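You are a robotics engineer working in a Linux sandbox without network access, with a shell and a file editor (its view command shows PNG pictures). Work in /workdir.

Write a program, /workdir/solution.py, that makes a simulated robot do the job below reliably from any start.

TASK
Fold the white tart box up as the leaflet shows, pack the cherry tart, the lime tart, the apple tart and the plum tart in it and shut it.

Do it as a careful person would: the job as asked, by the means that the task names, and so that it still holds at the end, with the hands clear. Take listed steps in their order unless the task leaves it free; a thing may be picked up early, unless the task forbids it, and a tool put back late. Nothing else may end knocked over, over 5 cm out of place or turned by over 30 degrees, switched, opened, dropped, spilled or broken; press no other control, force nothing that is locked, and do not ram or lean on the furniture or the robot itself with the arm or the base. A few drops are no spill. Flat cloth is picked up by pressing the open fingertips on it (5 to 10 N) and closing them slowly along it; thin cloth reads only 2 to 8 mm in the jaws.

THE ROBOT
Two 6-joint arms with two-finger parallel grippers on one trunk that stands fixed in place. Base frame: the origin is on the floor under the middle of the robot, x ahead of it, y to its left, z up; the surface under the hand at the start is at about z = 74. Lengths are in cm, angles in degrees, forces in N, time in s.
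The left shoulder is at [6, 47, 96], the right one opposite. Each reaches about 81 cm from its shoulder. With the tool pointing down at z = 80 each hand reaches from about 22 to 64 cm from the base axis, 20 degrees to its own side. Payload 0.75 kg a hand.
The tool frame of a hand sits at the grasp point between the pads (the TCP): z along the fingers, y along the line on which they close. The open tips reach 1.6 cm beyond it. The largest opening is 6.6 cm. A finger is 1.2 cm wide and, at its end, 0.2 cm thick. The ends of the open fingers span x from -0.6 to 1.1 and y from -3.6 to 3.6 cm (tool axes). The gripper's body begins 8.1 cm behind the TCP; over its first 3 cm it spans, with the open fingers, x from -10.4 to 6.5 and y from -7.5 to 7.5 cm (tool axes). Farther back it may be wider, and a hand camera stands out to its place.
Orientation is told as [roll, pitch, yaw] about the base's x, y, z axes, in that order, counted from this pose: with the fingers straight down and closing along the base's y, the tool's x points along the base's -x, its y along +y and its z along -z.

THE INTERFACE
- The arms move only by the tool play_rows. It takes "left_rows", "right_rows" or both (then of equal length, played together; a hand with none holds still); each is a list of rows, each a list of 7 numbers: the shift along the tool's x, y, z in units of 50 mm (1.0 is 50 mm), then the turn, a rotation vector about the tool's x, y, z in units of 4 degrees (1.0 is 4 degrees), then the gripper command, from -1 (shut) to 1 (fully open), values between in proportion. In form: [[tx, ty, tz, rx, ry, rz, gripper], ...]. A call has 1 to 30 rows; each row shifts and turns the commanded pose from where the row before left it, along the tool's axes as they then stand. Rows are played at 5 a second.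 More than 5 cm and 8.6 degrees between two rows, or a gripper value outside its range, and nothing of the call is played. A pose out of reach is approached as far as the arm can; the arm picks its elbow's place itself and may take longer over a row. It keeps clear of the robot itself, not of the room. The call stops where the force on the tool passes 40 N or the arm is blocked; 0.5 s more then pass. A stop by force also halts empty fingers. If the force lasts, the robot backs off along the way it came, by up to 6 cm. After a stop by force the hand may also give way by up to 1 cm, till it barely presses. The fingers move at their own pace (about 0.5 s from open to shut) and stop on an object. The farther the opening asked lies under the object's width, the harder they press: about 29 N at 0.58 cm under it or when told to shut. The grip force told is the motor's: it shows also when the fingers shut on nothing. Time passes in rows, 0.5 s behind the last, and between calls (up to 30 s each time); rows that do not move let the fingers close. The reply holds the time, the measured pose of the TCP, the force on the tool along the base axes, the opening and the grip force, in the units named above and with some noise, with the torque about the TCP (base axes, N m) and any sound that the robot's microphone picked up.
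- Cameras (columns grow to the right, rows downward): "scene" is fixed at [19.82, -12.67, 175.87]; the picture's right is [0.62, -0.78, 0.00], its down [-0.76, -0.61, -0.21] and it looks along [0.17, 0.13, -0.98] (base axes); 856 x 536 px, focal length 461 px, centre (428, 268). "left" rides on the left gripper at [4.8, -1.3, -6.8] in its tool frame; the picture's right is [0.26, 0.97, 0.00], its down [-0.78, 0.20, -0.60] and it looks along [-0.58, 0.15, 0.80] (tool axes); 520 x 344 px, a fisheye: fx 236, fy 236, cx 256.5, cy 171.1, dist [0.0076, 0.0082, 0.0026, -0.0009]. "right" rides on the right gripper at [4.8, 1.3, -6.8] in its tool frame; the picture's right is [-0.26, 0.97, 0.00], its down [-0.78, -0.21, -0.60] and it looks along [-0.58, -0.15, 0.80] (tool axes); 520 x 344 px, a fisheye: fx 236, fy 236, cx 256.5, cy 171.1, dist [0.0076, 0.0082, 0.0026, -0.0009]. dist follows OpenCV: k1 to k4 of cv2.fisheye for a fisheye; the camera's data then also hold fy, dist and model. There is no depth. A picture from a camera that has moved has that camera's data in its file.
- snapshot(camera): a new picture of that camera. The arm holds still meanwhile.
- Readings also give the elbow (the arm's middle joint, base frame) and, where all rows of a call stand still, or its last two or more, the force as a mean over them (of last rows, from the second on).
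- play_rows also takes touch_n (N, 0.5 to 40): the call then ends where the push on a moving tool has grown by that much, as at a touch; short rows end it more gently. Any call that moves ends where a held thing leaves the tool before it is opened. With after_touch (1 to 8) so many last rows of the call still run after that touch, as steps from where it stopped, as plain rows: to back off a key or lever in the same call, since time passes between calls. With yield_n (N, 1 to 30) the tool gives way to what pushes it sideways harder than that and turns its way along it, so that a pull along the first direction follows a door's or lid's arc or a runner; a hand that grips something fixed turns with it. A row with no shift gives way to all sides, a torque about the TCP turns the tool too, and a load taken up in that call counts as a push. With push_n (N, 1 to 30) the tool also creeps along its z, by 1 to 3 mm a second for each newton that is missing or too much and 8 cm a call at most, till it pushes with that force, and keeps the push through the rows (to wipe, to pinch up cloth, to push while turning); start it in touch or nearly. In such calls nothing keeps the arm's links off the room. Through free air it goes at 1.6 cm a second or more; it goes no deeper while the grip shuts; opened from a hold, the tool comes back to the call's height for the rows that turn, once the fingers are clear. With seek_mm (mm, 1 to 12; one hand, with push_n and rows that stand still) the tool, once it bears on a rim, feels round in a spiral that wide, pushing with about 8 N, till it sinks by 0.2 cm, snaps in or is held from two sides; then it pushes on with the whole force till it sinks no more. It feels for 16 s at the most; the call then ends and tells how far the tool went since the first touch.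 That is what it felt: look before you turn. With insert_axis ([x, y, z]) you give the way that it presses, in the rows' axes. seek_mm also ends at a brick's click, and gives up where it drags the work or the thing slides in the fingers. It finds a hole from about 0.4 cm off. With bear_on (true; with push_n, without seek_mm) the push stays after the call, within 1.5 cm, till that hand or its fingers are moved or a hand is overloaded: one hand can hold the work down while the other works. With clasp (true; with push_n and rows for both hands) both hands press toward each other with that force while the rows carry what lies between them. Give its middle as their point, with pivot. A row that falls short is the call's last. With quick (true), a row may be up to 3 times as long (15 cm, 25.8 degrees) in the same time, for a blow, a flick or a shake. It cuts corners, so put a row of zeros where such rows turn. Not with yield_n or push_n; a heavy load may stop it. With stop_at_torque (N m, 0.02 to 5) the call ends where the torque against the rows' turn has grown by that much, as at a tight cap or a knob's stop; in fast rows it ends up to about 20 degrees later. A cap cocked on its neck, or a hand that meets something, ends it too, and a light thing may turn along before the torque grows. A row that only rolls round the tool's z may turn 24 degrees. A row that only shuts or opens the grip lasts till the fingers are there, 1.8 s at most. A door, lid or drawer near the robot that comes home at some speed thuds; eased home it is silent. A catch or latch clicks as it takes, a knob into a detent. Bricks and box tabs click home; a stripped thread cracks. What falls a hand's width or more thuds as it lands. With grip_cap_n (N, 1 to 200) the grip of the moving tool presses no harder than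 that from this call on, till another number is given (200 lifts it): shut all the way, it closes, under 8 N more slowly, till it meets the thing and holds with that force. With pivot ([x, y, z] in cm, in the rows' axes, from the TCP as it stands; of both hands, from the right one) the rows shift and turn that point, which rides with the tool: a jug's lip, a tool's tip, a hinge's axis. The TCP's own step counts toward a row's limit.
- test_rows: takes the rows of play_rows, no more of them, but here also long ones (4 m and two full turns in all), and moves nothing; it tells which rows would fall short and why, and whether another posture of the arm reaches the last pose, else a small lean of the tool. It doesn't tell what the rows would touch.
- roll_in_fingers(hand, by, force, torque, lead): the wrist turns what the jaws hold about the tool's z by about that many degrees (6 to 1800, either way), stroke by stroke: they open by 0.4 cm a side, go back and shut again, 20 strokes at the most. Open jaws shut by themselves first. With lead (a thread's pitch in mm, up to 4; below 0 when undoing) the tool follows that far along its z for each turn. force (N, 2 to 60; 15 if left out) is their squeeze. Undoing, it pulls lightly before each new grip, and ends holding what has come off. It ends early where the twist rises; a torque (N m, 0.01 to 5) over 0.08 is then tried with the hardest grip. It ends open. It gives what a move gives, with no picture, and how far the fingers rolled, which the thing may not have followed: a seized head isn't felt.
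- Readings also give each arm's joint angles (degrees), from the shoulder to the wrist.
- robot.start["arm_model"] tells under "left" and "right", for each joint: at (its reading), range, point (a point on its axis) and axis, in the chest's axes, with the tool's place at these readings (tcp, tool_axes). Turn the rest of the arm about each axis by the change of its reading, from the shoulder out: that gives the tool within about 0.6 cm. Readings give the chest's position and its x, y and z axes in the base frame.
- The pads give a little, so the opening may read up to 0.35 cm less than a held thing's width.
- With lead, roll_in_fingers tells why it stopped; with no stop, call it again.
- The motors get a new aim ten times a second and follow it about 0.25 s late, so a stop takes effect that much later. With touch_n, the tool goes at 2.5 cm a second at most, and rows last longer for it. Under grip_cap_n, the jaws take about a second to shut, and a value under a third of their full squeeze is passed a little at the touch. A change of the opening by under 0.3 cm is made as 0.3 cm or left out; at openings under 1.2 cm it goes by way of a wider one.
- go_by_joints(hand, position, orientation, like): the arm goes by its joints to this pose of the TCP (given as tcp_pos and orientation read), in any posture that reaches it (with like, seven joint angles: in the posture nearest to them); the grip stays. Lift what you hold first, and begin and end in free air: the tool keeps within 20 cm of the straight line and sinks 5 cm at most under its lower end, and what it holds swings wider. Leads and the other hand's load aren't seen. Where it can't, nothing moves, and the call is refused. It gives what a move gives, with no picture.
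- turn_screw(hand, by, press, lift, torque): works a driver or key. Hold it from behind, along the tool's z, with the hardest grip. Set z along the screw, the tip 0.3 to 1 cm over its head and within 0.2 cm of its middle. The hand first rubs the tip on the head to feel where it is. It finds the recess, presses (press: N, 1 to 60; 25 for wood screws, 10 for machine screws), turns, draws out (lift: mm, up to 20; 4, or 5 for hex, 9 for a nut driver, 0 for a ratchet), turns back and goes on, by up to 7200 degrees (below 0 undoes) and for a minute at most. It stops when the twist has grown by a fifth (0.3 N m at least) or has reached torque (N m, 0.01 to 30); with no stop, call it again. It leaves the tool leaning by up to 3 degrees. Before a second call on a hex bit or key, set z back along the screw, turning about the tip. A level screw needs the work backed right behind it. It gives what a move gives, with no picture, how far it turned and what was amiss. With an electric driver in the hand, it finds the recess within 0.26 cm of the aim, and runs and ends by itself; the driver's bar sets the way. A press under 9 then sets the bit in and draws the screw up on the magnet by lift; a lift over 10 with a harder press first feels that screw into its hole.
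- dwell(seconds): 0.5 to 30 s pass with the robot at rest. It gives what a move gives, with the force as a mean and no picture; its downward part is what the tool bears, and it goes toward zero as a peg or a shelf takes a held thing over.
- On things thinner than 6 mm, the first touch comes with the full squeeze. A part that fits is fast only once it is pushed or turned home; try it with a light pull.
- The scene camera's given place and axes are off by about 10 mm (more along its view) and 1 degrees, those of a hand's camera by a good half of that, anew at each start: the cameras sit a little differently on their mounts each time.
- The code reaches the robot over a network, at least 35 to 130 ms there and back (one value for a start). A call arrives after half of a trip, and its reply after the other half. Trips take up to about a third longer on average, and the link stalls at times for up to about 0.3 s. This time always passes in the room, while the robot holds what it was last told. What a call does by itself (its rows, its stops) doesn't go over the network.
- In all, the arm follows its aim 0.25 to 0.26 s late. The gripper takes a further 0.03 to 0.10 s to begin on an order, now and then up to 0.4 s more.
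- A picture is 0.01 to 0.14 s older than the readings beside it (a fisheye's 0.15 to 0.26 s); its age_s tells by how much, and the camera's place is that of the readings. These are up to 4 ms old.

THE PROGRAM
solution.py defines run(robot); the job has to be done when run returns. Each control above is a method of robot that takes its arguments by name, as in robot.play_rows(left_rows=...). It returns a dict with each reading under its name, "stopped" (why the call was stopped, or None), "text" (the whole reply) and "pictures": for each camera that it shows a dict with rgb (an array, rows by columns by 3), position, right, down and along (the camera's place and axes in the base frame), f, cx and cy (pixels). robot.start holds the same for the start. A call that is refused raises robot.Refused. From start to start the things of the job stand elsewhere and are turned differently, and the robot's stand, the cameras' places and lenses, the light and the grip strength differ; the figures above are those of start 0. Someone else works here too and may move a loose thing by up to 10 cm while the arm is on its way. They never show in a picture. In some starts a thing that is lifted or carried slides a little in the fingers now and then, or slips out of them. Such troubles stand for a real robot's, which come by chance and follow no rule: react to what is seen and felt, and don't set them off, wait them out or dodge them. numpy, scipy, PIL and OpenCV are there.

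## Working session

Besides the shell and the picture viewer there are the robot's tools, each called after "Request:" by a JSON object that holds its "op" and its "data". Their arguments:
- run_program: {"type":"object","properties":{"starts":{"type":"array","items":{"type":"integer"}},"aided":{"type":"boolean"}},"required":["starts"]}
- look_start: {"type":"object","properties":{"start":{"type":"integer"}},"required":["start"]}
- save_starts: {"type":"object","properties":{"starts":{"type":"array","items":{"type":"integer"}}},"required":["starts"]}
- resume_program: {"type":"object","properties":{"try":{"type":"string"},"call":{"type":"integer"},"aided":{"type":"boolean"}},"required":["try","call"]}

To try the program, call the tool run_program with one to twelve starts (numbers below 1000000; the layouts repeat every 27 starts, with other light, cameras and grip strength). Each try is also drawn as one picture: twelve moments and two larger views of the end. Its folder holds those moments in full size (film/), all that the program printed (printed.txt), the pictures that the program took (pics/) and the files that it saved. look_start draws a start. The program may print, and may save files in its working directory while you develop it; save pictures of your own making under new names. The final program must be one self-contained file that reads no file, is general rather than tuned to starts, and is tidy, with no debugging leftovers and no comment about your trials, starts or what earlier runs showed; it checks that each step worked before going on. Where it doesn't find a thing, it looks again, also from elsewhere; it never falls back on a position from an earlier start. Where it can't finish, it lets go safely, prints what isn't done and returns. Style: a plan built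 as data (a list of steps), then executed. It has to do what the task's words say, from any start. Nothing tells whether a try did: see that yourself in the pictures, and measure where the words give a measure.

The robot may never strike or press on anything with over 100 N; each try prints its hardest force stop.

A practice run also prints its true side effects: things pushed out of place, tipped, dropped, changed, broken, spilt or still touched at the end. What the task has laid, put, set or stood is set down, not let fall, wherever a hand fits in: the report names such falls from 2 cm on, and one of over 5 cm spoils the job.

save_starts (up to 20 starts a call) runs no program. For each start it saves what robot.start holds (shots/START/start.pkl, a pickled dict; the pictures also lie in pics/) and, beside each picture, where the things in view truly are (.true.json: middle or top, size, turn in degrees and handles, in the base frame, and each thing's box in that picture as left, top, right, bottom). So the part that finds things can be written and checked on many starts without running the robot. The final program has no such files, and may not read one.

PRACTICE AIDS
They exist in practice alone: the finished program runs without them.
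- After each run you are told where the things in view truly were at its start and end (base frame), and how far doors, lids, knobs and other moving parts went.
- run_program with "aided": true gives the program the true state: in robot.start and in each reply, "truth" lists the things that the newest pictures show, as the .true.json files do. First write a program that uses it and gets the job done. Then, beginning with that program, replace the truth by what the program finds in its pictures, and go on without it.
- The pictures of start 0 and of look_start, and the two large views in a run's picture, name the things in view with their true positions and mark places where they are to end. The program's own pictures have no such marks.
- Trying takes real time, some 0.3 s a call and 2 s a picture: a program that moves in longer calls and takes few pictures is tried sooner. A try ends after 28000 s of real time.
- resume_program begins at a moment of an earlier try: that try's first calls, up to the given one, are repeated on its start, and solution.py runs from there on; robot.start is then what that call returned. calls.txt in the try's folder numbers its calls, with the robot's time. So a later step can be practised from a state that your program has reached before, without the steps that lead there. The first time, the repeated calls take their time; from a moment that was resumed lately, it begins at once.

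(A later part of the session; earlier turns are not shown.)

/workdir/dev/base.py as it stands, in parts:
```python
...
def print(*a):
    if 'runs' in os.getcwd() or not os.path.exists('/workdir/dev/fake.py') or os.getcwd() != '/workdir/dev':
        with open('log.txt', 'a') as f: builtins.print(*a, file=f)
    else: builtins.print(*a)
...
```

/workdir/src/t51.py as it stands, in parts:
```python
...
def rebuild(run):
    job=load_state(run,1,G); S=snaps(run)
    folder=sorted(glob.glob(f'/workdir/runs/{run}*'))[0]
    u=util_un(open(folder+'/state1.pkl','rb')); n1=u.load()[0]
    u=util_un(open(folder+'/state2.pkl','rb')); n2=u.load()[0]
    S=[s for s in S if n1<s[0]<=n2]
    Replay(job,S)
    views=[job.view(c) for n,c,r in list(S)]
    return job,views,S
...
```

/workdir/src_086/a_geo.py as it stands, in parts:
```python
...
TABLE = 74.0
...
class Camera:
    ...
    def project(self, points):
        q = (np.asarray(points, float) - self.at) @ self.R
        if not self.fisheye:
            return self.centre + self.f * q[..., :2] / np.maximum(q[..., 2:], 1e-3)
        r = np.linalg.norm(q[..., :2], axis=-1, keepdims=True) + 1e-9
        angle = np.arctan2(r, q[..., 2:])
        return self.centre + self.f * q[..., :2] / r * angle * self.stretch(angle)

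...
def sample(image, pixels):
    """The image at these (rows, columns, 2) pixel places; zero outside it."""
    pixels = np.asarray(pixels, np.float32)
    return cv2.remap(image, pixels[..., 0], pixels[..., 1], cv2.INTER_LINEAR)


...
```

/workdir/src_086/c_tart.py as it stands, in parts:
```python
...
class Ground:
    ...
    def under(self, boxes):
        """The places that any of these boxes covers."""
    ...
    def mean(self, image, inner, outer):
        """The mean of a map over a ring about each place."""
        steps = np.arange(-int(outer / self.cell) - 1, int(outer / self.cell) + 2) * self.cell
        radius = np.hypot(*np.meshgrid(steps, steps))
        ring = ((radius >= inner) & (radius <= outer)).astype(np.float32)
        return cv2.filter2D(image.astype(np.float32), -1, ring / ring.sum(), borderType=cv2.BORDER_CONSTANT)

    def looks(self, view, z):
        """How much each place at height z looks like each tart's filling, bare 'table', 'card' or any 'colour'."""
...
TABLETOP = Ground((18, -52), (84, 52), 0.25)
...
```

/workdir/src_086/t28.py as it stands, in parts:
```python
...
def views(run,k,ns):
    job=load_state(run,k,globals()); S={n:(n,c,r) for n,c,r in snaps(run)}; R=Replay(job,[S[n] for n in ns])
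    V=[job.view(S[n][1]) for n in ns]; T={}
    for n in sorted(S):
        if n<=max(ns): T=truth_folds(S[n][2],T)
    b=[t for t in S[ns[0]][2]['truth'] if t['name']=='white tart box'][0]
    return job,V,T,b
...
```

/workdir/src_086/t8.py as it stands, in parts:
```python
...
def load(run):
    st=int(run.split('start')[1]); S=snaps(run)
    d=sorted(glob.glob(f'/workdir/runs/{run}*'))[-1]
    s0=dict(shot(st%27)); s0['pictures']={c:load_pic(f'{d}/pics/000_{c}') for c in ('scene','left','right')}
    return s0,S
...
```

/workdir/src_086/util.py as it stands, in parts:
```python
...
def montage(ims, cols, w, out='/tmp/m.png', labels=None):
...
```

```bash
cd /workdir/runs; grep -v "^\[" 069_start20/log.txt | grep -v TRUTH | cut -c1-170 | sed -n 4,200p
```

```text
STEP 1 after call 14 t=13 scout []
   EDGE 30.599999999999998
   TARTS {'cherry': array([43.5 , 28.25]), 'lime': array([ 43.25, -32.25]), 'apple': array([54.5, 28.5]), 'plum': array([ 63.75, -37.25])} {'cherry': 5.9, 'lime': 5.0, 'a
STEP 2 after call 26 t=26 make_room []
   ASIDE lime [ 43.25 -37.  ] 1.2
   TART lime right lean 0 looks 25 25 merit 0.78 [ 43.25 -32.25] [ 43.35 -32.68] -> [ 43.25 -37.  ]
   SET lime [ 43.25 -37.  ] [ 43.64 -36.92]
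STEP 3 after call 40 t=48 crease_panel ['side-', 80, 147, 1, 6, 3.5]
   SEE [45.34  3.53  2.99] {} 0.76
   SEE [45.32  3.54  3.06] {} 0.7
   stroke 1 0 32 0 1.8
   LEVEL -4.0 -0.01
   BITE 0.4 of 0.65
   SEE [45.58  3.39  2.83] {'side-': 13.3} 0.73
   stroke 1 -18 44 0 0.9
   LEVEL -1.2 -0.07
   BITE 0.33 of 0.75
   SEE [45.72  3.38  3.01] {'side-': 27.1} 0.8
   stroke 1 -18 44 0 0.9
   LEVEL -1.2 -0.04
   BITE 0.3 of 0.8
   SEE [45.89  3.38  3.27] {'side-': 40.3} 0.87
   stroke 1 -9 36 0 1.3
   LEVEL -1.2 -0.13
   BITE 0.13 of 0.8
   SEE [46.53  3.25  3.54] {'side-': 71.2} 0.89
   stroke 1 -18 36 0 0.8
   LEVEL -1.2 -0.17
   BITE 0.13 of 0.8
   SEE [47.03  3.1   3.43] {'side-': 81.7, 'front ear-': -3.6, 'back ear-': -3.0} 0.88
STEP 4 after call 124 t=159 crease_panel ['inner', 22, 90, 1, 0, 3]
   SEE [39.83  3.09  1.51] {'side-': 81.3, 'front ear-': -3.7, 'back ear-': -3.0} 0.79
   SEE [39.87  2.92  1.59] {'inner': 1.1, 'side-': 80.7, 'front ear-': -3.8, 'back ear-': -3.0} 0.6
   stroke 1 0 44 0 1.7
   LEVEL -3.1 0.4
   BITE 0.16 of 0.8
   SEE [40.08  2.89  1.69] {'inner': 16.1, 'side-': 80.5, 'front ear-': -3.6, 'back ear-': -3.0} 0.59
   stroke 1 0 40 0 1.2
   LEVEL -1.2 -0.05
   BITE 0.08 of 0.8
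   SEE [40.32  2.46  1.48] {'inner': 26.7, 'side-': 80.3, 'front ear-': -3.5, 'back ear-': -3.0} 0.59
STEP 5 after call 163 t=211 crease_panel ['side+', 80, 147, 1, 6.3, 5.2]
   SEE [39.69  5.59 -0.17] {'inner': 26.0, 'side-': 80.6, 'front ear-': -3.4, 'back ear-': -3.0} 0.72
   SEE [39.69  5.57 -0.07] {'inner': 26.5, 'side-': 80.8, 'front ear-': -3.5, 'back ear-': -3.0} 0.7
   stroke -1 0 44 0 1.8
   LEVEL -2.8 0.73
   BITE 0.68 of 0.65
   SEE [39.57  5.31  3.11] {'inner': 26.8, 'side+': 13.8, 'side-': 80.9, 'front ear-': -3.5, 'back ear-': -3.0} 0.68
   stroke -1 0 44 0 1.8
   LEVEL -1.2 0.1
   BITE 0.74 of 0.76
   SEE [39.61  5.02  6.97] {'inner': 26.7, 'side+': 29.3, 'side-': 80.7, 'front ear-': -3.3, 'back ear-': -3.0} 0.77
   SEE [39.78  5.14 -0.55] {'inner': 25.9, 'side+': 29.1, 'side-': 80.6, 'front ear-': -3.5, 'back ear-': -3.0} 0.72
   SEE [39.77  5.14 -0.47] {'inner': 26.3, 'side+': 28.7, 'side-': 80.7, 'front ear-': -3.7, 'back ear-': -3.0} 0.73
   stroke -1 0 44 0 1.8
   LEVEL -1.2 0.09
   BITE 0.19 of 0.8
   SEE [39.71  5.16 -0.26] {'inner': 26.8, 'side+': 48.5, 'side-': 80.7, 'front ear-': -3.4, 'back ear-': -3.0} 0.78
   stroke -1 0 44 0 1.6
   LEVEL -1.2 0.08
   BITE 0.08 of 0.8
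   !! ['stopped in row 2 (left hand): the held thing left the tool; the commanded pose is now the measured one']
   !! ['stopped in row 5 (left hand): the held thing left the tool; the commanded pose is now the measured one']
   SEE [39.24  5.23  0.68] {'inner': 26.9, 'side+': 80.2, 'back ear+': 2.0, 'side-': 80.4, 'front ear-': -3.6, 'back ear-': -3.0} 0.77
STEP 6 after call 246 t=320 fold_ears [1]
   SEE [41.3   1.81 -0.26] {'inner': 26.4, 'side+': 79.8, 'back ear+': 2.0, 'side-': 80.6, 'front ear-': -3.7, 'back ear-': -3.0} 0.8
   SEE [41.29  1.86 -0.23] {'inner': 25.8, 'side+': 80.6, 'back ear+': 2.0, 'side-': 81.0, 'front ear-': -3.3, 'back ear-': -2.2} 0.73
   SEE [41.2   1.77  0.02] {'inner': 24.6, 'side+': 81.4, 'front ear+': 95.0, 'back ear+': 2.0, 'side-': 81.8, 'front ear-': 92.0, 'back ear-': -1.7} 0.68
STEP 7 after call 271 t=373 fold_ears [-1]
   SEE [41.21  1.8  -0.03] {'inner': 24.1, 'side+': 81.5, 'front ear+': 95.4, 'side-': 81.8, 'front ear-': 92.0, 'back ear-': -1.4} 0.67
   SEE [41.21  1.91  0.3 ] {'inner': 23.8, 'side+': 81.9, 'front ear+': 95.7, 'back ear+': 92.6, 'side-': 82.4, 'front ear-': 92.0, 'back ear-': 86.4} 0.62
STEP 8 after call 292 t=417 roll_front []
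   SEE [41.19  1.9   0.17] {'front': -1.0, 'rim': -1.7, 'inner': 27.7, 'side+': 82.0, 'front ear+': 96.0, 'back ear+': 92.7, 'side-': 82.5, 'front ear-': 92.0, 'back ear-
   !! ['heard: click, click']
   SEE [41.23  1.94  1.31] {'front': 91.6, 'rim': 90.3, 'inner': 90.0, 'side+': 86.7, 'front ear+': 96.0, 'back ear+': 92.7, 'side-': 82.4, 'front ear-': 91.7, 'back ear-
STEP 9 after call 324 t=468 review []
   SEE [41.42  2.03  0.76] {'front': 91.1, 'rim': 90.1, 'inner': 90.0, 'side+': 89.4, 'front ear+': 90.0, 'back ear+': 92.7, 'side-': 88.8, 'front ear-': 90.0, 'back ear-
STEP 10 after call 327 t=470 pack ['cherry']
   TART cherry left lean 0 looks -29 -89 merit 0.78 [43.5  28.25] [43.32 28.14] -> [44.73  5.17]
   SEE [41.38  1.84  0.9 ] {'front': 89.3, 'rim': 90.0, 'inner': 90.0, 'side+': 88.9, 'front ear+': 90.0, 'back ear+': 92.8, 'side-': 88.0, 'front ear-': 90.0, 'back ear-
   ENDING 0.82 -89 [44.68  4.99]
   SET cherry [44.68  4.99] [44.68  4.87]
STEP 11 after call 345 t=498 pack ['lime']
   ASIDE lime [ 43.75 -37.  ] 1.2
   TART lime right lean 0 looks 16 16 merit 0.79 [ 43.64 -36.92] [ 43.6  -36.96] -> [ 43.75 -37.  ]
   SET lime [ 43.75 -37.  ] [ 43.75 -36.99]
   TART lime right lean 0 looks 16 91 merit 0.16 [ 43.75 -36.99] [ 43.75 -37.02] -> [38.08 -1.61]
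   SEE [41.44  1.86  0.67] {'front': 91.3, 'rim': 90.1, 'inner': 90.0, 'side+': 89.3, 'front ear+': 90.0, 'back ear+': 93.7, 'side-': 89.4, 'front ear-': 90.0, 'back ear-
   ENDING 0.15 91 [38.13 -1.58]
   SET lime [38.13 -1.58] [37.63 -1.46]
STEP 12 after call 381 t=550 pack ['apple']
   ASIDE apple [54.5 28.5] 4.5
   TART apple left lean 0 looks -14 -14 merit 0.89 [54.5 28.5] [54.26 28.53] -> [54.5 28.5]
   SET apple [54.5 28.5] [54.68 28.59]
   ASIDE apple [54.75 28.5 ] 4.4
   TART apple left lean 0 looks -14 -14 merit 0.89 [54.68 28.59] [54.52 28.59] -> [54.75 28.5 ]
   SET apple [54.75 28.5 ] [55.03 28.57]
   TART apple left lean 0 looks -14 1 merit 0.12 [55.03 28.57] [54.98 28.59] -> [38.06  4.92]
   SEE [40.97  1.81  0.39] {'front': 89.8, 'rim': 90.1, 'inner': 90.0, 'side+': 89.8, 'front ear+': 90.0, 'back ear+': 93.3, 'side-': 89.8, 'front ear-': 90.0, 'back ear-
   ENDING 0.1 -90 [37.6   4.89]
   SET apple [37.6   4.89] [37.23  4.64]
STEP 13 after call 432 t=624 pack ['plum']
   TART plum right lean 5 looks -15 90 merit 0.28 [ 63.75 -37.25] [ 63.74 -37.57] -> [44.34 -1.56]
   SEE [40.48  2.02  1.73] {'front': 91.7, 'rim': 90.2, 'inner': 90.0, 'side+': 89.2, 'front ear+': 90.0, 'back ear+': 93.3, 'side-': 89.9, 'front ear-': 90.0, 'back ear-
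   ENDING 0.28 92 [43.93 -1.27]
   SET plum [43.93 -1.27] [43.93 -1.15]
STEP 14 after call 453 t=657 review []
   SEE [40.63  2.17  1.61] {'front': 91.4, 'rim': 90.2, 'inner': 90.0, 'side+': 89.6, 'front ear+': 90.0, 'back ear+': 92.5, 'side-': 89.1, 'front ear-': 90.0, 'back ear-
STEP 15 after call 456 t=660 crease_panel ['flap', 45, 100, -1, 0, 2]
   SEE [39.86  1.92  0.21] {'front': 89.8, 'rim': 90.2, 'inner': 90.0, 'side+': 89.5, 'front ear+': 90.0, 'back ear+': 92.4, 'side-': 88.6, 'front ear-': 90.0, 'back ear-
   SEE [39.82  1.71  0.17] {'front': 89.2, 'rim': 90.2, 'inner': 90.0, 'side+': 89.6, 'front ear+': 90.0, 'back ear+': 92.2, 'side-': 88.1, 'front ear-': 90.0, 'back ear-
   stroke 1 0 44 0 1.2
   LEVEL -3.4 0.5
   BITE 0.99 of 1.1
   SEE [39.92  1.82  0.4 ] {'front': 88.8, 'rim': 90.2, 'inner': 90.0, 'flap': 27.3, 'side+': 89.3, 'front ear+': 90.0, 'back ear+': 92.1, 'side-': 88.0, 'front ear-': 90
   stroke 1 0 44 0 1.8
   LEVEL -1.2 -0.0
   BITE 0.08 of 0.8
   SEE [40.05  2.2   0.9 ] {'front': 88.5, 'rim': 90.2, 'inner': 90.0, 'flap': 58.5, 'side+': 89.4, 'front ear+': 90.0, 'back ear+': 92.1, 'side-': 88.0, 'front ear-': 90
STEP 16 after call 498 t=717 crease_panel ['wing+', 86, 160, -1, -21, 2]
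   SEE [40.01  2.37  0.83] {'front': 88.8, 'rim': 90.2, 'inner': 90.0, 'flap': 58.6, 'side+': 89.5, 'wing+': -1.3, 'front ear+': 90.0, 'back ear+': 92.2, 'side-': 88.3, '
   stroke 1 0 44 0 1.8
   LEVEL -2.2 0.64
   BITE 0.49 of 1.1
   SEE [39.88  2.47 -1.7 ] {'front': 89.0, 'rim': 90.2, 'inner': 90.0, 'flap': 58.7, 'side+': 89.3, 'wing+': 2.3, 'front ear+': 90.0, 'back ear+': 92.1, 'side-': 88.5, 'f
   stroke 1 0 44 0 1.8
   LEVEL -1.9 1.04
   BITE 0.71 of 1.1
   SEE [39.75  2.62 -4.57] {'front': 89.3, 'rim': 90.3, 'inner': 90.0, 'flap': 58.9, 'side+': 89.3, 'wing+': 11.2, 'front ear+': 90.0, 'back ear+': 92.2, 'side-': 88.5, '
   stroke 1 0 44 0 1.8
   LEVEL -1.2 0.0
   BITE 0.92 of 0.8
   SEE [39.71  2.6  -5.24] {'front': 89.7, 'rim': 90.3, 'inner': 90.0, 'flap': 59.0, 'side+': 89.3, 'wing+': 35.0, 'front ear+': 90.0, 'back ear+': 92.3, 'side-': 88.5, '
   stroke 1 0 44 0 1.8
   LEVEL -1.2 0.26
   BITE 0.16 of 0.8
   SEE [39.73  2.63 -4.94] {'front': 90.0, 'rim': 90.3, 'inner': 90.0, 'flap': 59.1, 'side+': 89.3, 'wing+': 87.8, 'front ear+': 90.0, 'back ear+': 92.5, 'side-': 88.5, '
STEP 17 after call 564 t=799 crease_panel ['wing-', 86, 160, -1, -21, 2]
   SEE [44.99  2.11 -1.61] {'front': 88.9, 'rim': 90.3, 'inner': 90.0, 'flap': 59.1, 'side+': 89.2, 'wing+': 88.0, 'front ear+': 90.0, 'back ear+': 92.6, 'side-': 87.9, '
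   SEE [44.8   2.01 -1.59] {'front': 88.6, 'rim': 90.3, 'inner': 90.0, 'flap': 58.1, 'side+': 89.2, 'wing+': 88.5, 'front ear+': 90.0, 'back ear+': 93.1, 'side-': 88.9, '
   stroke -1 0 40 0 1.5
   LEVEL -4.0 0.03
   BITE 0.46 of 1.1
   SEE [45.18  2.46 -0.08] {'front': 88.2, 'rim': 90.2, 'inner': 90.0, 'flap': 57.8, 'side+': 89.2, 'wing+': 88.8, 'front ear+': 90.0, 'back ear+': 93.5, 'side-': 88.1, '
   stroke -1 0 36 0 1.6
   LEVEL -1.2 0.05
   BITE -0.01 of 0.8
   SEE [45.41  2.71  0.43] {'front': 88.1, 'rim': 90.2, 'inner': 90.0, 'flap': 57.8, 'side+': 89.3, 'wing+': 88.7, 'front ear+': 90.0, 'back ear+': 93.8, 'side-': 88.5, '
   stroke -1 0 32 0 1.6
   LEVEL -1.2 0.06
   BITE 0.13 of 0.8
   SEE [45.81  3.03  1.22] {'front': 88.0, 'rim': 90.2, 'inner': 90.0, 'flap': 57.7, 'side+': 89.3, 'wing+': 88.7, 'front ear+': 90.0, 'back ear+': 94.0, 'side-': 88.5, '
   stroke -1 0 32 0 1.4
   LEVEL -1.2 0.09
   BITE 0.05 of 0.8
   SEE [46.14  3.23  1.97] {'front': 87.8, 'rim': 90.2, 'inner': 90.0, 'flap': 57.6, 'side+': 89.3, 'wing+': 88.7, 'front ear+': 90.0, 'back ear+': 94.3, 'side-': 88.8, '
STEP 18 after call 640 t=898 review []
   SEE [46.22  3.48  2.02] {'front': 89.7, 'rim': 90.3, 'inner': 90.0, 'flap': 57.8, 'side+': 89.0, 'wing+': 88.0, 'front ear+': 90.0, 'back ear+': 93.4, 'side-': 88.9, '
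STEP 19 after call 643 t=900 shut_lid []
   SEE [46.15  3.48  1.97] {'front': 88.9, 'rim': 90.2, 'inner': 90.0, 'flap': 57.0, 'side+': 88.9, 'wing+': 88.8, 'front ear+': 90.0, 'back ear+': 93.4, 'side-': 89.0, '
   SEE [39.5   2.83  0.24] {'front': 88.7, 'rim': 90.3, 'inner': 90.0, 'flap': 56.8, 'side+': 89.1, 'wing+': 88.9, 'front ear+': 90.0, 'back ear+': 93.2, 'side-': 89.8, '
   SEE [39.54  2.66  0.35] {'front': 87.5, 'rim': 90.2, 'inner': 90.0, 'back': 30.1, 'lid': -8.9, 'flap': 60.1, 'side+': 90.0, 'wing+': 89.1, 'front ear+': 90.0, 'back ea
   SEE [39.47  2.74  0.33] {'front': 87.4, 'rim': 90.2, 'inner': 90.0, 'back': 90.3, 'lid': 92.1, 'flap': 87.0, 'side+': 91.4, 'wing+': 89.1, 'front ear+': 90.0, 'back ea
STEP 20 after call 692 t=978 wait []
STEP 21 after call 694 t=990
```

```bash
cd /workdir/src; cat > t52.py <<'E'
from t51 import *
runs=sorted(glob.glob('/workdir/runs/086_*')+glob.glob('/workdir/runs/070_*')+glob.glob('/workdir/runs/069_*'),key=lambda d:(int(d.split('start')[-1])%27,d))
out={}
for d in runs:
    name=os.path.basename(d)
    try: job,views,S=rebuild(name+'/')
    except Exception as e: print(name,'ERR',e); continue
    B=[(v.fisheye,TABLETOP.mean(TABLETOP.looks(v,0)['table'],0,0.8)>0.6) for v in views]
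    v=views[0]
    px=v.project(np.dstack([TABLETOP.places,np.full(TABLETOP.places.shape[:2],TABLE)]))
    out[name]=dict(B=B,top=np.uint8(np.clip(sample(v.rgb.astype(np.float32),px),0,255)),under=TABLETOP.under([job.box]))
pickle.dump(out,open('/tmp/bare.pkl','wb'))
print(len(out))
E
sed -i "s#sorted(glob.glob(f'/workdir/runs/{run}\*'))\[0\]#sorted(glob.glob(f'/workdir/runs/{run}'.rstrip('/')+('' if run.endswith('/') else '*')))[0]#" util.py t51.py; grep -n "glob.glob" util.py t51.py; time python t52.py
```

```text
util.py:34:    run=sorted(glob.glob(f'/workdir/runs/{run}'.rstrip('/')+('' if run.endswith('/') else '*')))[0]; out=[]
util.py:51:    u=_Un(open(sorted(glob.glob(f'/workdir/runs/{run}'.rstrip('/')+('' if run.endswith('/') else '*')))[0]+f'/state{k}.pkl','rb')); u.G=G; return u.load()[1]
t51.py:10:    folder=sorted(glob.glob(f'/workdir/runs/{run}'.rstrip('/')+('' if run.endswith('/') else '*')))[0]
36
real	0m35.491s
user	0m29.735s
sys	0m4.145s
```

```bash
cd /workdir/src; cat > t53.py <<'E'
from t51 import *
D=pickle.load(open('/tmp/bare.pkl','rb'))
X=TABLETOP.places[:,0,0]; ahead=np.abs(TABLETOP.places[0,:,1])<30
ims=[];labels=[];seen=set()
for name,d in D.items():
    bare=np.any([b for f,b in d['B'] if f],axis=0)
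    first=X[bare[:,ahead].argmax(axis=0)]
    old=np.percentile(first,30)
    cover=(bare|d['under'])[:,np.abs(TABLETOP.places[0,:,1])<32].mean(axis=1)
    new=X[np.argmax(cover>0.65)]
    print(int(name.split('start')[-1])%27,name,round(old,2),new,'cover',np.round(cover[[int((x-18)*4) for x in (19,22,24,27,29,32,34,37,39)]],2))
    lay=int(name.split('start')[-1])%27
    if lay in seen: continue
    seen.add(lay)
    im=d['top'].copy(); im[int((old-18)*4)]=(255,0,0); im[int((new-18)*4),::2]=(0,255,0)
    ims.append(im[:150][::-1,::-1].copy()); labels.append(f'{lay} {old:.1f} {new}')
montage(ims,4,416,labels=labels)
E
python t53.py
```

```text
0 070_start1080 26.25 27.0 cover [0.   0.   0.   0.65 0.92 0.95 0.87 0.94 0.98]
1 070_start1081 31.5 31.5 cover [0.   0.   0.   0.   0.05 0.99 0.99 0.96 0.93]
2 070_start1082 30.5 30.5 cover [0.   0.   0.   0.2  0.27 0.98 0.94 0.95 1.  ]
3 069_start3 21.5 27.75 cover [0.   0.53 0.56 0.63 0.84 1.   0.99 0.99 0.99]
3 086_start1110 21.5 27.25 cover [0.   0.54 0.57 0.64 0.83 0.99 1.   0.98 0.99]
4 070_start1084 21.1 25.5 cover [0.21 0.36 0.45 0.84 0.98 0.98 0.95 0.93 0.99]
5 069_start5 31.0 31.25 cover [0.   0.   0.   0.   0.   0.95 0.88 0.94 0.99]
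5 086_start1112 31.0 31.0 cover [0.   0.   0.   0.   0.   0.96 0.9  0.94 0.99]
6 070_start1086 31.25 31.25 cover [0.   0.   0.   0.   0.   1.   1.   1.   0.95]
7 070_start1087 31.0 31.25 cover [0.   0.   0.   0.   0.16 1.   1.   0.9  0.92]
8 070_start1088 25.5 27.25 cover [0.   0.   0.   0.64 0.84 1.   0.94 0.94 0.99]
9 069_start9 27.75 27.25 cover [0.   0.11 0.27 0.64 0.88 0.99 1.   0.99 0.97]
9 086_start1116 28.5 27.75 cover [0.   0.13 0.27 0.63 0.99 0.99 1.   0.99 0.96]
10 069_start10 26.0 26.0 cover [0.   0.   0.16 0.79 0.83 0.99 1.   0.97 0.98]
10 086_start1117 26.0 26.0 cover [0.   0.   0.11 0.79 0.85 0.99 1.   0.98 0.98]
11 069_start11 31.0 31.25 cover [0.   0.   0.   0.02 0.   1.   0.99 0.93 0.88]
11 086_start1118 31.0 31.25 cover [0.   0.   0.   0.   0.   1.   1.   0.94 0.89]
12 070_start1092 26.5 26.5 cover [0.   0.   0.1  0.88 0.9  0.93 0.96 0.99 0.99]
13 069_start13 28.75 26.25 cover [0.   0.09 0.25 0.74 0.93 0.99 0.98 0.97 0.96]
13 086_start1120 27.0 26.5 cover [0.   0.09 0.25 0.9  0.93 0.99 0.99 0.97 0.96]
14 070_start1094 31.0 31.25 cover [0.   0.   0.   0.   0.   1.   0.92 0.98 0.94]
15 069_start15 31.0 31.25 cover [0.   0.   0.   0.   0.03 1.   1.   0.97 0.96]
15 086_start1122 31.25 31.25 cover [0.   0.   0.   0.   0.   1.   1.   0.96 0.97]
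16 070_start1096 31.0 31.25 cover [0.   0.   0.   0.   0.   1.   1.   1.   0.99]
17 070_start1097 30.5 30.5 cover [0.   0.01 0.11 0.33 0.45 0.99 0.98 0.99 0.99]
18 069_start18 26.25 26.5 cover [0.   0.   0.   0.81 0.85 0.92 0.95 0.99 0.98]
18 086_start1125 26.0 27.0 cover [0.   0.   0.   0.65 0.88 0.92 0.95 0.98 0.99]
19 086_start1126 21.5 27.25 cover [0.   0.54 0.57 0.64 0.84 0.93 0.95 0.99 0.99]
20 069_start20 30.6 36.25 cover [0.   0.   0.   0.   0.   0.31 0.08 0.98 1.  ]
20 086_start1127 36.25 36.25 cover [0.   0.   0.   0.   0.   0.15 0.07 0.99 1.  ]
21 086_start1128 31.0 31.0 cover [0.   0.   0.03 0.25 0.29 0.98 0.99 0.96 0.95]
22 069_start22 30.5 30.5 cover [0.   0.   0.   0.   0.   0.99 0.97 0.93 0.94]
22 086_start1129 30.5 30.5 cover [0.   0.   0.   0.   0.   0.99 0.96 0.93 0.96]
23 069_start23 30.0 30.25 cover [0.   0.   0.   0.   0.   1.   0.99 0.98 1.  ]
25 069_start25 26.0 27.0 cover [0.   0.   0.   0.67 0.99 1.   0.96 0.93 1.  ]
25 070_start1105 25.75 26.0 cover [0.02 0.02 0.12 0.8  0.85 0.99 0.99 0.93 1.  ]
(1664, 1050)
```

View /tmp/m.png

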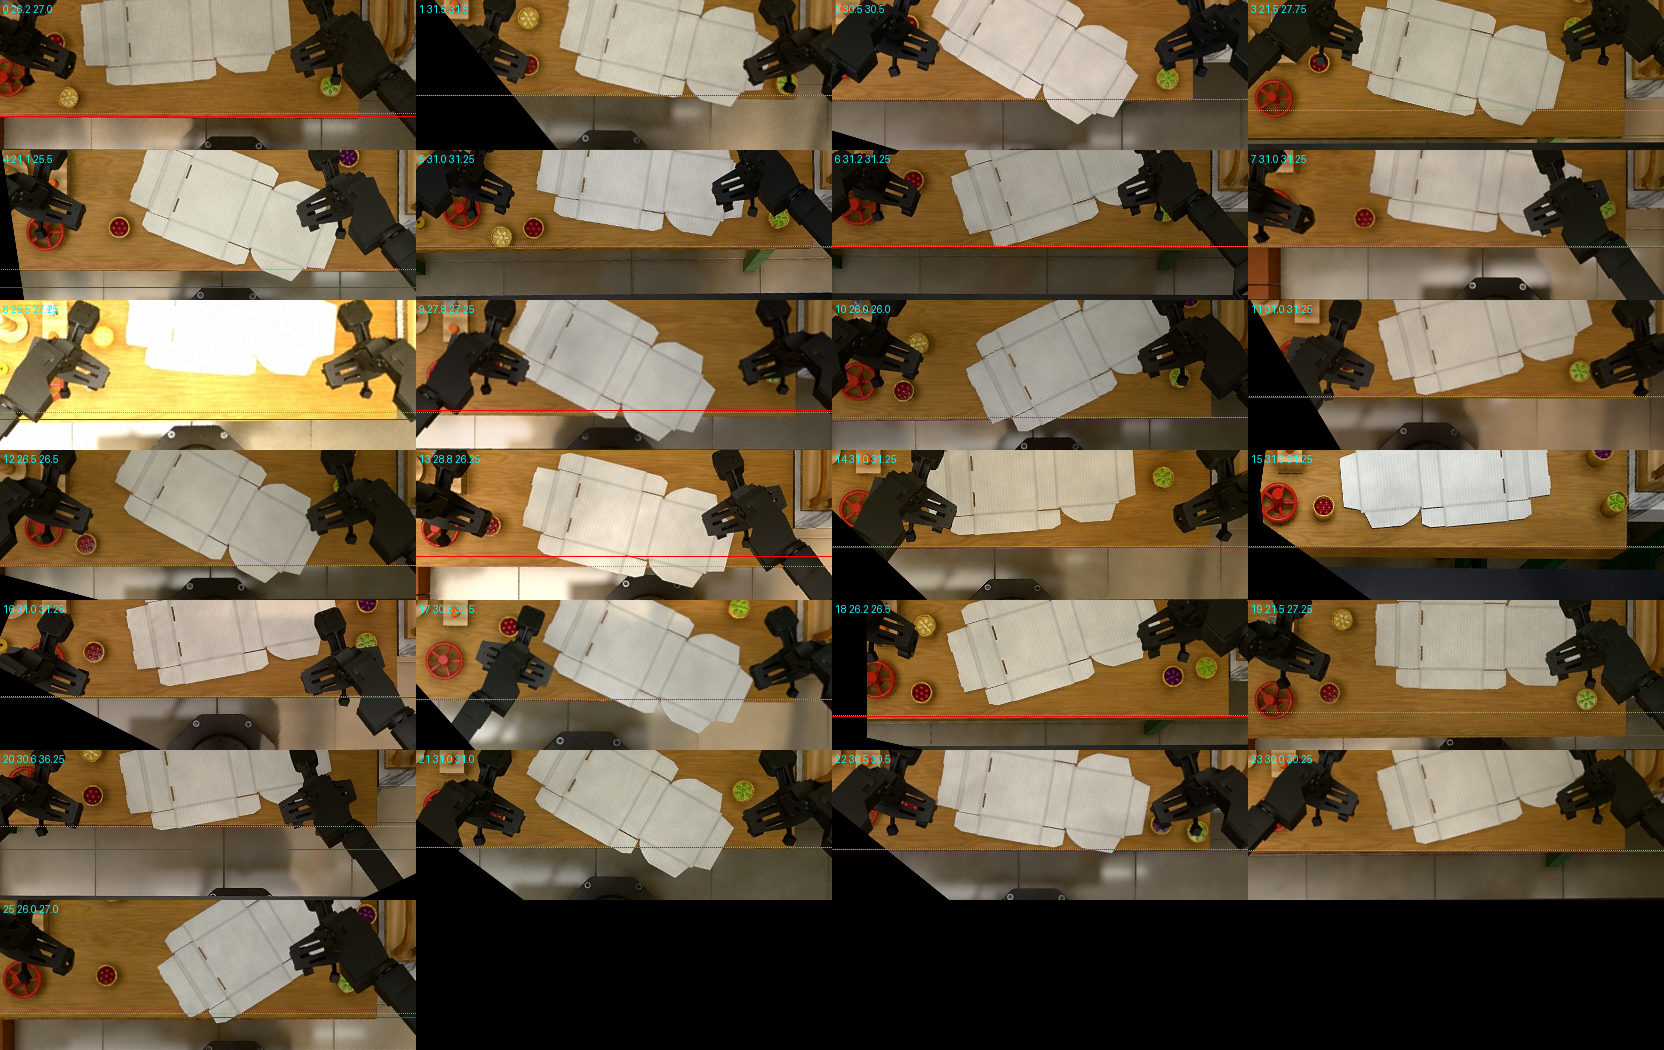

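```bash
cd /workdir/src; cat f_roll.py; cat h_lid.py; grep -n -B3 -A3 "stopped in row 5" ../runs/086_start1112/log.txt ../runs/086_start1117/log.txt | cut -c1-260 | grep -v "held thing" | head -40
```

```text
from e_ops import *  # dev


# ---------------------------------------------------------------- the front wall

LATCHED = {'front': 90, 'rim': 90, 'inner': 90}
UNLATCHED = [{'front': front, 'rim': rim, 'inner': inner}
             for front in range(0, 71, 10) for rim, inner in ((0, 28), (8, 45), (20, 60), (32, 72), (0, 78))]
SQUARE = {'side+': 89, 'side-': 89, 'front ear+': 90, 'front ear-': 90}
LIGHT_PINCH = 5    # N: holds the inner wall in, yet lets it slide down
RIDGE = 5.6    # the rim's height while the tabs stand on their slots


def astride(job, v, z, lean, width, push=(0, 0, 0), finger=-1, **more):
    """The front hand, closing across the front wall, with its inner (-1) or outer (1) fingertip at (v, z)."""
    return Stance(job.box, 0, -90, lean).at(3.4, v, z, width, (0, finger, 0), push, **more)


def raise_front(job):
    """Push the front wall upright, ending with the jaws open about it and the inner wall."""
    side, fold = job.hand(1), job.box.fold

    def lifting(radius, angle, lean, width, finger, inward=0.0):
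        out, along = np.array([[0, cos(angle), sin(angle)], [0, -sin(angle), cos(angle)]])
        _, v, z = radius * out + [0, 8.15, CARD / 2]
        return astride(job, v, z, lean, width, 2.5 * along - inward * out, finger)

    if fold['front'] < 25:    # bear on the inner wall close to its crease: farther out it would fold by itself
        job.travel(**{side: astride(job, 22, 6, 40, 0.1)})
        way = [astride(job, v, z, 40, 0.1) for v, z in ((20.3, 2.4), (19.1, 0.9), (15.5, 0.7))]
        way += [lifting(6, angle, 40, 0.1, -1, 3) for angle in (5, 12, 22, 34, 47)]
        way += [lifting(radius, angle, 45, width, -1, inward) for radius, angle, width, inward in
                ((6, 64, 1.5, 3), (6.1, 81, 2.5, 2), (7.4, 92, 3.8, 0), (8.7, 100, 5, 0))]
    else:
        way = [lifting(4.2, angle, 42, WIDE, 1) for angle in np.linspace(fold['front'] - 18, 75, 5)]
        job.travel(**{side: Pose(way[0].p, way[0].R, (0, 0, 6), WIDE)})
    job.arms.go({side: way}, step=1, grip_cap_n=200)
    job.view(OTHER[side])  # log


def roll_over(job):
    """Turn the inner wall down over the ears, and pinch it to the front wall."""
    side = job.hand(1)

    def rolling(v, z, lean, outside, push):
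        return astride(job, v, z, lean, (outside - v) / cos(lean), push)

    way = [rolling(5.2, 8.1, 43, 9.1, (0, -2, -3))] if job.box.fold['front'] < 25 else []
    job.arms.go({side: way + [rolling(4.4, 6.8, 35, 9.0, (0, -1, -4)), rolling(4.1, 5.4, 22, 8.9, (0, 0, -4))]}, step=1)
    job.view(OTHER[side])  # log
    job.arms.go({side: [rolling(4.4, 3.6, 10, 8.75, (0, 1, -4)), rolling(5.2, 2.5, 3, 8.55, (0, 1, -5))]},
                step=0.6, rest=1)
    job.view(OTHER[side])  # log
    for _ in range(6):
        z = max(job.tip(side)[2] - 2, 1.3)
        width = job.arms[side].opening
        way = [] if width < 2.6 else [astride(job, 6, z + 0.5, 0, 2.4, (0, 0, -5), rows=2)]
        job.arms.go({side: way + [astride(job, 7.3, z, 0, 1.0, (0, 0, -6), command=0, rows=8)]})
        job.view(OTHER[side])  # log
        if job.arms[side].opening < 0.5:
            raise Stopped('the front wall is not in the jaws')
        if job.arms[side].opening < 1.1:
            return
        width = job.arms[side].opening + 0.6
        job.arms.go({side: [astride(job, 8.5 - width, max(job.tip(side)[2] - 0.8, 2), 0, width, rows=3)]}, rest=1)
    raise Stopped('the inner wall would not go down over the ears')


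def press_rim(job):
    """While the front hand lightly pinches the wall, press on its rim with the other till both tabs have clicked."""
    front, side, stance, clicks = job.hand(1), job.hand(-1), Stance(job.box, 120, 30, 35), job.arms.clicks

    def pinch_lightly():
        apart = astride(job, 7.0, 1.5, 0, 1.6, (0, 0, -2), rows=4)
        shut = astride(job, 7.3, 1.5, 0, 1.0, (0, 0, -2), command=0, rows=6)
        for first in (200, 200, LIGHT_PINCH):    # the full squeeze brings the inner wall over its slots
            job.arms.go({front: [apart, shut]}, rest=1, grip_cap_n=first)
            job.arms.go({front: [shut]}, grip_cap_n=LIGHT_PINCH)
            if job.arms[front].squeeze < 12:
                return

    def on_rim(v, z, down=0.0, rows=1):
        return stance.at(-5.3, v, z, 0, push=-down * Z, rows=rows)

    pinch_lightly()
    job.arms.go({side: [raised(job.arms[side].here(), TABLE + 8), stance.at(-5, -5, 9, 0),
                        stance.at(-6.5, 3, 9, 0), on_rim(7.6, 7.5)]}, rest=1)
    v = job.tip(front)[1] - 0.25
    for _ in range(3):
        job.arms.settle(side, on_rim(v, RIDGE + 1), step=1)
        job.arms.go({side: [on_rim(v, RIDGE, rows=3), on_rim(v, RIDGE, 3, rows=2)]}, rest=1)
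        for force in (10, 17, 23, 28):
            job.arms.go({side: [on_rim(v, RIDGE, force, rows=4)]}, rest=1)
            job.view(side)  # log
            _, reached, z = job.tip(side)
            if z < RIDGE - 0.6 or force > 20 and job.arms.clicks >= clicks + 2:
                break
        job.arms.go({side: [on_rim(reached, z, rows=3), on_rim(reached, RIDGE + 1.5)]}, step=1)
        if job.arms.clicks >= clicks + 2:
            break
        if z < RIDGE - 0.6:
            v += 0.45 * np.sign(v - reached)
        pinch_lightly()
    job.arms.go({side: [stance.at(-6, 6, 9, 0), stance.at(-5, -4, 12, 0)],
                 front: [astride(job, 6.5, 1.8, 0, 2.7, rows=5), astride(job, 6.5, 9, 0, 2.7)]},
                step=2, rest=2, grip_cap_n=200)


def pinning(job, v, z, down=0.0):
    """The front hand, with the back of a finger on the rim."""
    return Stance(job.box, 0, -90, 55).at(1.5, v, z, 0.1, push=-down * Z, rows=2)


def roll_front(job):
    """Fold the front wall up and its inner wall down over the ears, until the tabs hold."""
    def standing_up():
        job.survey([UNLATCHED + [LATCHED]])
        return job.box.fold['rim'] > 65

    for _ in until(standing_up, 4, 'the front wall would not latch'):
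        if job.box.fold['front'] < 5:
            drag_box(job, job.bench(nearest=41))
        job.park(job.hand(1))
        hold(job, -1, 5.5, 30)
        raise_front(job)
        roll_over(job)
        press_rim(job)
    job.box = job.box.but(LATCHED | SQUARE)
    for force in (25, 28):
        job.travel(**{job.hand(1): pinning(job, 6.8, 8)})
        job.arms.go({job.hand(1): [pinning(job, 6.8, 5.5), *[pinning(job, 6.8, 5.3, force)] * 3,
                                   pinning(job, 6.8, 5.6), pinning(job, 8, 9)]}, step=2)
        if job.arms.clicks >= 2:
            break
from g_pack import *  # dev


# ---------------------------------------------------------------- the lid

TUCK = 112
LID_REACH = 20.35    # from the back wall's crease to the flap's, with both flat
SHUT = {'back': 89, 'lid': 92, 'flap': 87}


def lid_folds(job):
    """Folds of the back wall, the lid and its flap to try."""
    flap = np.clip(job.box.fold['flap'], 45, 60)
    open_ones = [{'back': back, 'lid': lid, 'flap': flap} for back in range(0, 91, 10)
                 for lid in range(-36, min(back + 25, 73), 12) if lid >= -back - 4 and (lid >= 0 or back < 60)]
    ajar = [{'back': 85, 'lid': lid, 'flap': flap} for lid, flap in ((77, 92), (84, 92), (84, 40), (90, 10))]
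    return open_ones + ajar + [SHUT]


def lid_angle(box):
    """How far the lid's end has come round the back wall's crease."""
    R, t = box.frames['lid']
    _, v, z = box.local(R @ [0, -28.5, 0] + t)
    return atan2(z, -8.15 - v)


def pin_rim(job, other):
    """Pin the box by its rim, and bring the back hand to the pose `other`."""
    front = job.hand(1)
    job.travel(**{front: pinning(job, 6.8, 8), OTHER[front]: other})
    job.arms.go({front: [pinning(job, 6.8, 5.4), pinning(job, 6.8, 5.2, 14)]}, step=2, rest=1)


def raise_lid(job):
    """Swing the lid up by a wing, so that it stays high enough for a finger to get under it."""
    front, back = job.hand(1), job.hand(-1)
    start, top, end = np.array([[job.box.fold['back'], job.box.fold['lid']], [78, 4], [28, 0]])

    def on_wing(folds, width, out=0.0):
        wall, lid, depth = folds[0], sum(folds), 2.0 + out
        return Stance(job.box, 90, 90, max(44 - lid, -25)).at(
            -7.65, -8.15 - 5.1 * cos(wall) - 9.5 * cos(lid) + depth * sin(lid),
            CARD / 2 + 5.1 * sin(wall) + 9.5 * sin(lid) + depth * cos(lid), width)

    pin_rim(job, on_wing(start, 3, 5))
    job.arms.go({back: [on_wing(start, 3)]}, step=2, rest=1)
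    job.arms.go({back: [on_wing(start, 0)] * 5 + [on_wing(folds, 0) for folds in np.linspace(start, top, 17)]},
                rest=2, grip_cap_n=14)
    job.view(front)  # log
    job.arms.go({back: [on_wing(folds, 0) for folds in np.linspace(top, end, 8)] + [on_wing(end, 2.5)] * 3
                 + [on_wing(end, 2.5, 4)]})
    job.view(front)  # log
    job.arms.go({front: [pinning(job, 6.8, 5.6), pinning(job, 8, 9)]}, step=2)
    job.box = job.box.but({'back': 25, 'lid': 0})


def pusher(job, v, z, lean, width, push=(0, 0, 0), u=-1.5):
    """The back hand, with its upper fingertip at (v, z)."""
    return Stance(job.box, 0, 90, lean).at(u, v, z, width, (0, 1, 0), push)


def closing(job, angle, behind=0.0, above=0.0):
    """The back hand with one finger behind the back wall and the other on the lid, which is folded by this angle."""
    return pusher(job, -8.3 + 6.1 * sin(angle) - behind, WALL + 6.1 * cos(angle) + above, min(93 - angle, 60), 6.4,
                  (0, 1.5 * cos(angle), -1.5 * sin(angle)))


def swing_lid(job):
    """Push the back wall upright and the lid most of the way over, while the front hand pins the box."""
    back, start = job.hand(-1), lid_angle(job.box)

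    def lifting(radius, angle, along, lean, width):
        return pusher(job, -8.15 - radius * cos(angle), CARD / 2 + radius * sin(angle), lean, width,
                      (0, along * sin(angle), along * cos(angle)))

    def under_edge(angle, lean, off=0.0):
        slope = lean - 18
        return pusher(job, -8.15 - LID_REACH * cos(angle) + 3.5 * sin(slope) - off,
                      LID_REACH * sin(angle) - 3.5 * cos(slope) + 0.6 * off, lean, 0.1, u=-5.5)

    if start < 42:
        way = [under_edge(start, 32, 3), under_edge(start, 45, 0.9), under_edge(start + 3, 47),
               under_edge((start + 49) / 2, 48), under_edge(46, 48), lifting(17, 52, 1.5, 48, 3)]
    else:
        way = [lifting(17, min(start - 15, 55), 0, 48, 3)]
    way += [lifting(15, 65, 2, 52, 6.4), lifting(13, 78, 2, 56, 6.4)] + [closing(job, angle) for angle in (0, 15, 30)]
    pin_rim(job, Pose(way[0].p, way[0].R, (0, 0, 2), way[0].width))
    job.arms.go({back: way}, step=1.5, grip_cap_n=200)
    job.view(OTHER[back])  # log
    job.arms.go({back: [closing(job, angle) for angle in (38, 46, 54, 61)]}, step=1)
    job.view(OTHER[back])  # log
    job.arms.go({OTHER[back]: [pinning(job, 6.8, 5.9), pinning(job, 12, 7.5), pinning(job, 13, 13)]}, step=2)


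def cover_lid(job, angle):
    """Bring the back hand onto a lid that is nearly down."""
    back = job.hand(-1)
    job.travel(**{back: closing(job, angle, 2, 4), OTHER[back]: pinning(job, 13, 13)})
    job.arms.go({back: [closing(job, angle, 2), closing(job, angle)]}, step=1, grip_cap_n=200)


def tuck_flap(job, start):
    """Pinch the flap in toward the lid, which is folded by `start`, and lead it down behind the front wall."""
    front, back, flap = job.hand(1), job.hand(-1), min(job.box.fold['flap'], 90)

    def tucking(angle, fold, inward=0.0, above=0.0):
        def on_lid(s, out):
            return np.array([-8.15 + s * sin(angle) - out * cos(angle) - inward,
                             5.25 + s * cos(angle) + out * sin(angle) + above])

        upper = on_lid(np.interp(fold, (70, 110), (14.3, 13.7)), CARD / 2)
        lower = on_lid(15.25 + 2.5 * cos(fold) + CARD / 2 * sin(fold), CARD / 2 * cos(fold) - 2.5 * sin(fold))
        across = lower - upper
        lean = atan2(-across[1], across[0])
        return Stance(job.box, 0, -90, lean).at(1.5, *lower, np.linalg.norm(across), (0, 1, 0),
                                                (0, -1.5 * (inward > 0), -1.0 * (above == 0)))

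    job.arms.go({front: [tucking(start, flap, above=4.5)]}, step=2, rest=2)
    job.view(front)  # log
    job.arms.go({front: [tucking(start - 2, flap, above=1), tucking(start, flap)]}, step=1)
    job.view(back)  # log
    job.arms.go({front: [tucking(start, *both) for both in np.linspace((flap, 0), (TUCK, 0.5), 5)[1:]]}, step=0.5)
    for inward in (0.5, 1.0, 1.5):
        job.arms.settle(front, tucking(max(start, 69), TUCK, inward), within=0.25, step=0.5)
        job.view(back)  # log
        tucked = tucking(78, TUCK - 4, inward)
        job.arms.go({front: [tucking(max(start, 73), TUCK, inward), tucked],
                     back: [closing(job, max(start - 4, 66)), closing(job, 72)]}, step=0.5, rest=1)
        job.view(back)  # log
        went_in = job.arms[front].miss(tucked)[2] > -0.7
        job.arms.go({back: [closing(job, 80 if went_in else 62)]}, step=0.5)
        if went_in:
            break
    job.arms.go({front: [Pose(tucked.p, tucked.R, (0, 0, 2)), Pose(tucked.p, tucked.R, (0, 0, 6))]}, step=1)
    job.arms[front].trim = np.zeros(3)
    job.view(front)  # log
    return went_in


def press_lid(job):
    """Press the lid home, its flap being in."""
    front, back = job.hand(1), job.hand(-1)

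    def pressing(z, down=0.0):
        return Stance(job.box, 0, -90, 28).at(1.5, 6.0, z, 0.1, push=-down * Z, rows=3)

    job.arms.go({back: [closing(job, 85), closing(job, 90), closing(job, 90)]}, step=0.3)
    job.view(front)  # log
    job.arms.go({front: [pressing(9.5), pressing(6.5), pressing(5.2, 4)]}, step=1)
    job.view(back)  # log
    job.arms.go({front: [pressing(5.6), pressing(12)]}, step=2)


def shut_lid(job):
    """Bring the lid over and tuck its flap in, until it stays shut."""
    def shut():
        job.travel(**{job.hand(1): Stance(job.box, -90, -90, 25).at(-2, 17, 13, WIDE),
                      job.hand(-1): Stance(job.box, 50, 50, 10).at(-11, -24, 19, WIDE)})
        job.look([job.view(side) for side in SIGN], [lid_folds(job)])
        return job.box.fold['back'] + job.box.fold['lid'] > 174 and job.box.fold['flap'] > 65

    for _ in until(shut, 6, 'the lid would not stay shut'):
        over = job.box.fold['back'] + job.box.fold['lid'] - 90
        if lid_angle(job.box) < 12:
            drag_box(job, job.bench(2.8))
            raise_lid(job)
            continue
        if over < 60:
            swing_lid(job)
        else:
            cover_lid(job, min(over, 72))
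        if tuck_flap(job, np.clip(over, 66, 74)):
            press_lid(job)
        job.arms.go({job.hand(-1): [pusher(job, -3, 8, 8, 6.4), pusher(job, -4.5, 12, 10, 6.4)]}, step=2, rest=2)
        job.view(job.hand(-1))  # log
../runs/086_start1112/log.txt-435-[333] t=486 l want [3.4  6.78 2.72] off [-0.02 -0.84  0.45] r [-0.7 -0.2 -0.6] F [-5.  1. -0.] T [-0.18 -0.02 -0.06] w 1.75 gf 2.4
../runs/086_start1112/log.txt-436-[334] t=489 l want [3.4 7.3 1.3] off [ 0.08 -0.65  1.56] r [-0.6 -0.6 -0.9] F [-7.  4. 23.] T [ 0.24  0.27 -0.22] w 0.8 gf 30.8
../runs/086_start1112/log.txt-437-   [335] right TRUTH ([42.3, 0.8, 74.1], -5.0, 0) {'front': 90.6, 'rim': 57.6, 'inner': 121.6, 'side+': 87.6, 'side-': 87.6, 'front ear+': 90.0, 'front ear-': 90.0, 'back ear+': 92.4, 'back ear-': 93.2}
../runs/086_start1112/log.txt:438:   !! ['stopped in row 5 (right hand): the force on the tool passed its limit at 40 N (the readings are from after the stop); the commanded pose is now the measured one']
../runs/086_start1112/log.txt-439-[336] t=490 l want [3.4 7.3 1.5] off [-0.4  -0.46 -0.31] r [ 0.2  0.6 -1.1] F [-3.  3. -0.] T [ 0.11 -0.01 -0.11] w 0.82 gf 33.2
../runs/086_start1112/log.txt:440:   RETRY stopped in row 5 (right hand): the force on the tool passed its limit at 40 N (the readings are from after the stop); the commanded pose is now the measured one
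../runs/086_start1112/log.txt-441-[337] t=494 l want [ 3.52  7.31 13.  ] off [ 0.17  0.26 -0.43] r [0.5 0.2 0.2] F [-1.  0. -3.] T [-0.06 -0.06  0.01] w 2.01 gf 0.0
../runs/086_start1112/log.txt-442-[339] t=499 r want [ 0.88 -8.06 13.  ] off [-0.2   0.01 -0.34] r [-0.3  0.4  0.6] F [-1.  0. -4.] T [ 0.08 -0.06 -0.01] w 2.2 gf 0.1
../runs/086_start1112/log.txt-443-[341] t=504 l want [-2.   10.34 14.74] off [ 0.03 -0.06 -0.09] r [ 0.3  0.1 -0. ] F [ 6. -5. -1.] T [0.1  0.08 0.01] w 6.59 gf 0.1
--
../runs/086_start1112/log.txt-457-   [353] right TRUTH ([42.2, 1.3, 74.1], -4.0, 0) {'front': 88.0, 'rim': 41.2, 'inner': 111.5, 'side+': 89.0, 'side-': 89.0, 'front ear+': 89.5, 'front ear-': 89.5, 'back ear+': 92.1, 'back ear-': 93.0}
../runs/086_start1112/log.txt-458-[354] t=523 l want [3.4 7.3 1.3] off [-0.15 -0.21  0.21] r [-0.2 -0.2  0.1] F [ 6. -6.  6.] T [0.3  0.13 0.25] w 0.82 gf 32.7
../runs/086_start1112/log.txt-459-   [355] right TRUTH ([42.2, 1.3, 74.1], -4.0, 0) {'front': 90.5, 'rim': 58.6, 'inner': 120.8, 'side+': 88.9, 'side-': 88.8, 'front ear+': 90.0, 'front ear-': 90.0, 'back ear+': 92.1, 'back ear-': 93.0}
../runs/086_start1112/log.txt:460:   !! ['stopped in row 5 (right hand): the force on the tool passed its limit at 40 N (the readings are from after the stop); the commanded pose is now the measured one']
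../runs/086_start1112/log.txt-461-[356] t=525 l want [3.4 7.3 1.5] off [-0.35 -0.1  -0.03] r [ 0.2  0.1 -0.1] F [-4.  3. -0.] T [ 0.1  -0.23  0.19] w 0.82 gf 32.5
../runs/086_start1112/log.txt:462:   RETRY stopped in row 5 (right hand): the force on the tool passed its limit at 40 N (the readings are from after the stop); the commanded pose is now the measured one
../runs/086_start1112/log.txt-463-[357] t=528 l want [ 3.51  7.68 13.  ] off [ 0.07  0.26 -0.59] r [ 0.1  0.4 -0.1] F [-0. -1. -3.] T [-0.01 -0.1   0.05] w 2.01 gf 0.1
../runs/086_start1112/log.txt-464-[359] t=533 r want [ 0.46 -7.77 13.  ] off [-0.17 -0.09 -0.33] r [-0.4  0.4  0.6] F [-1.  1. -3.] T [ 0.08 -0.06 -0.02] w 2.22 gf 0.1
../runs/086_start1112/log.txt-465-[361] t=538 l want [-2.   10.34 14.74] off [ 0.04 -0.09 -0.13] r [ 0.   0.3 -0.1] F [ 7. -5. -1.] T [0.12 0.06 0.06] w 6.59 gf 0.0
--
../runs/086_start1117/log.txt-364-[281] t=433 l want [3.4  6.35 2.14] off [-0.25 -0.67  0.82] r [-0.7 -0.7 -0.2] F [-1.  0.  1.] T [ 0.04  0.08 -0.07] w 2.1 gf 1.6
../runs/086_start1117/log.txt-365-[282] t=436 l want [3.4 7.3 1.3] off [-0.11 -0.54  1.37] r [-0.5 -0.8 -1.5] F [-2. -0. 22.] T [ 0.37  0.47 -0.29] w 0.83 gf 31.9
../runs/086_start1117/log.txt-366-   [283] right TRUTH ([42.4, 1.9, 74.1], -4.0, 0) {'front': 90.5, 'rim': 58.5, 'inner': 120.9, 'side+': 87.6, 'side-': 87.6, 'front ear+': 90.0, 'front ear-': 90.0, 'back ear+': 93.5, 'back ear-': 93.3}
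../runs/086_start1117/log.txt:367:   !! ['stopped in row 5 (right hand): the force on the tool passed its limit at 40 N (the readings are from after the stop); the commanded pose is now the measured one']
../runs/086_start1117/log.txt-368-[284] t=438 l want [3.4 7.3 1.5] off [-0.57 -0.32 -0.22] r [ 0.2  0.3 -1.2] F [-2.  2.  1.] T [ 0.17  0.08 -0.25] w 0.84 gf 33.1
../runs/086_start1117/log.txt:369:   RETRY stopped in row 5 (right hand): the force on the tool passed its limit at 40 N (the readings are from after the stop); the commanded pose is now the measured one
../runs/086_start1117/log.txt-370-[285] t=442 l want [ 3.31  7.45 13.  ] off [ 0.07  0.11 -0.39] r [0.1 0.1 0.2] F [ 0. -0. -3.] T [-0.05 -0.02 -0.01] w 2.13 gf 0.0
../runs/086_start1117/log.txt-371-[287] t=447 r want [ 1.09 -8.19 13.  ] off [ 0.15 -0.22 -0.42] r [-0.3  0.3 -0.3] F [-1.  0. -4.] T [ 0.06 -0.06  0.02] w 2.21 gf 0.1
../runs/086_start1117/log.txt-372-[289] t=452 l want [-2.   10.34 14.74] off [ 0.04 -0.08 -0.08] r [-0.1 -0.1 -0.1] F [ 5. -6. -1.] T [0.   0.08 0.02] w 6.58 gf 0.0
```

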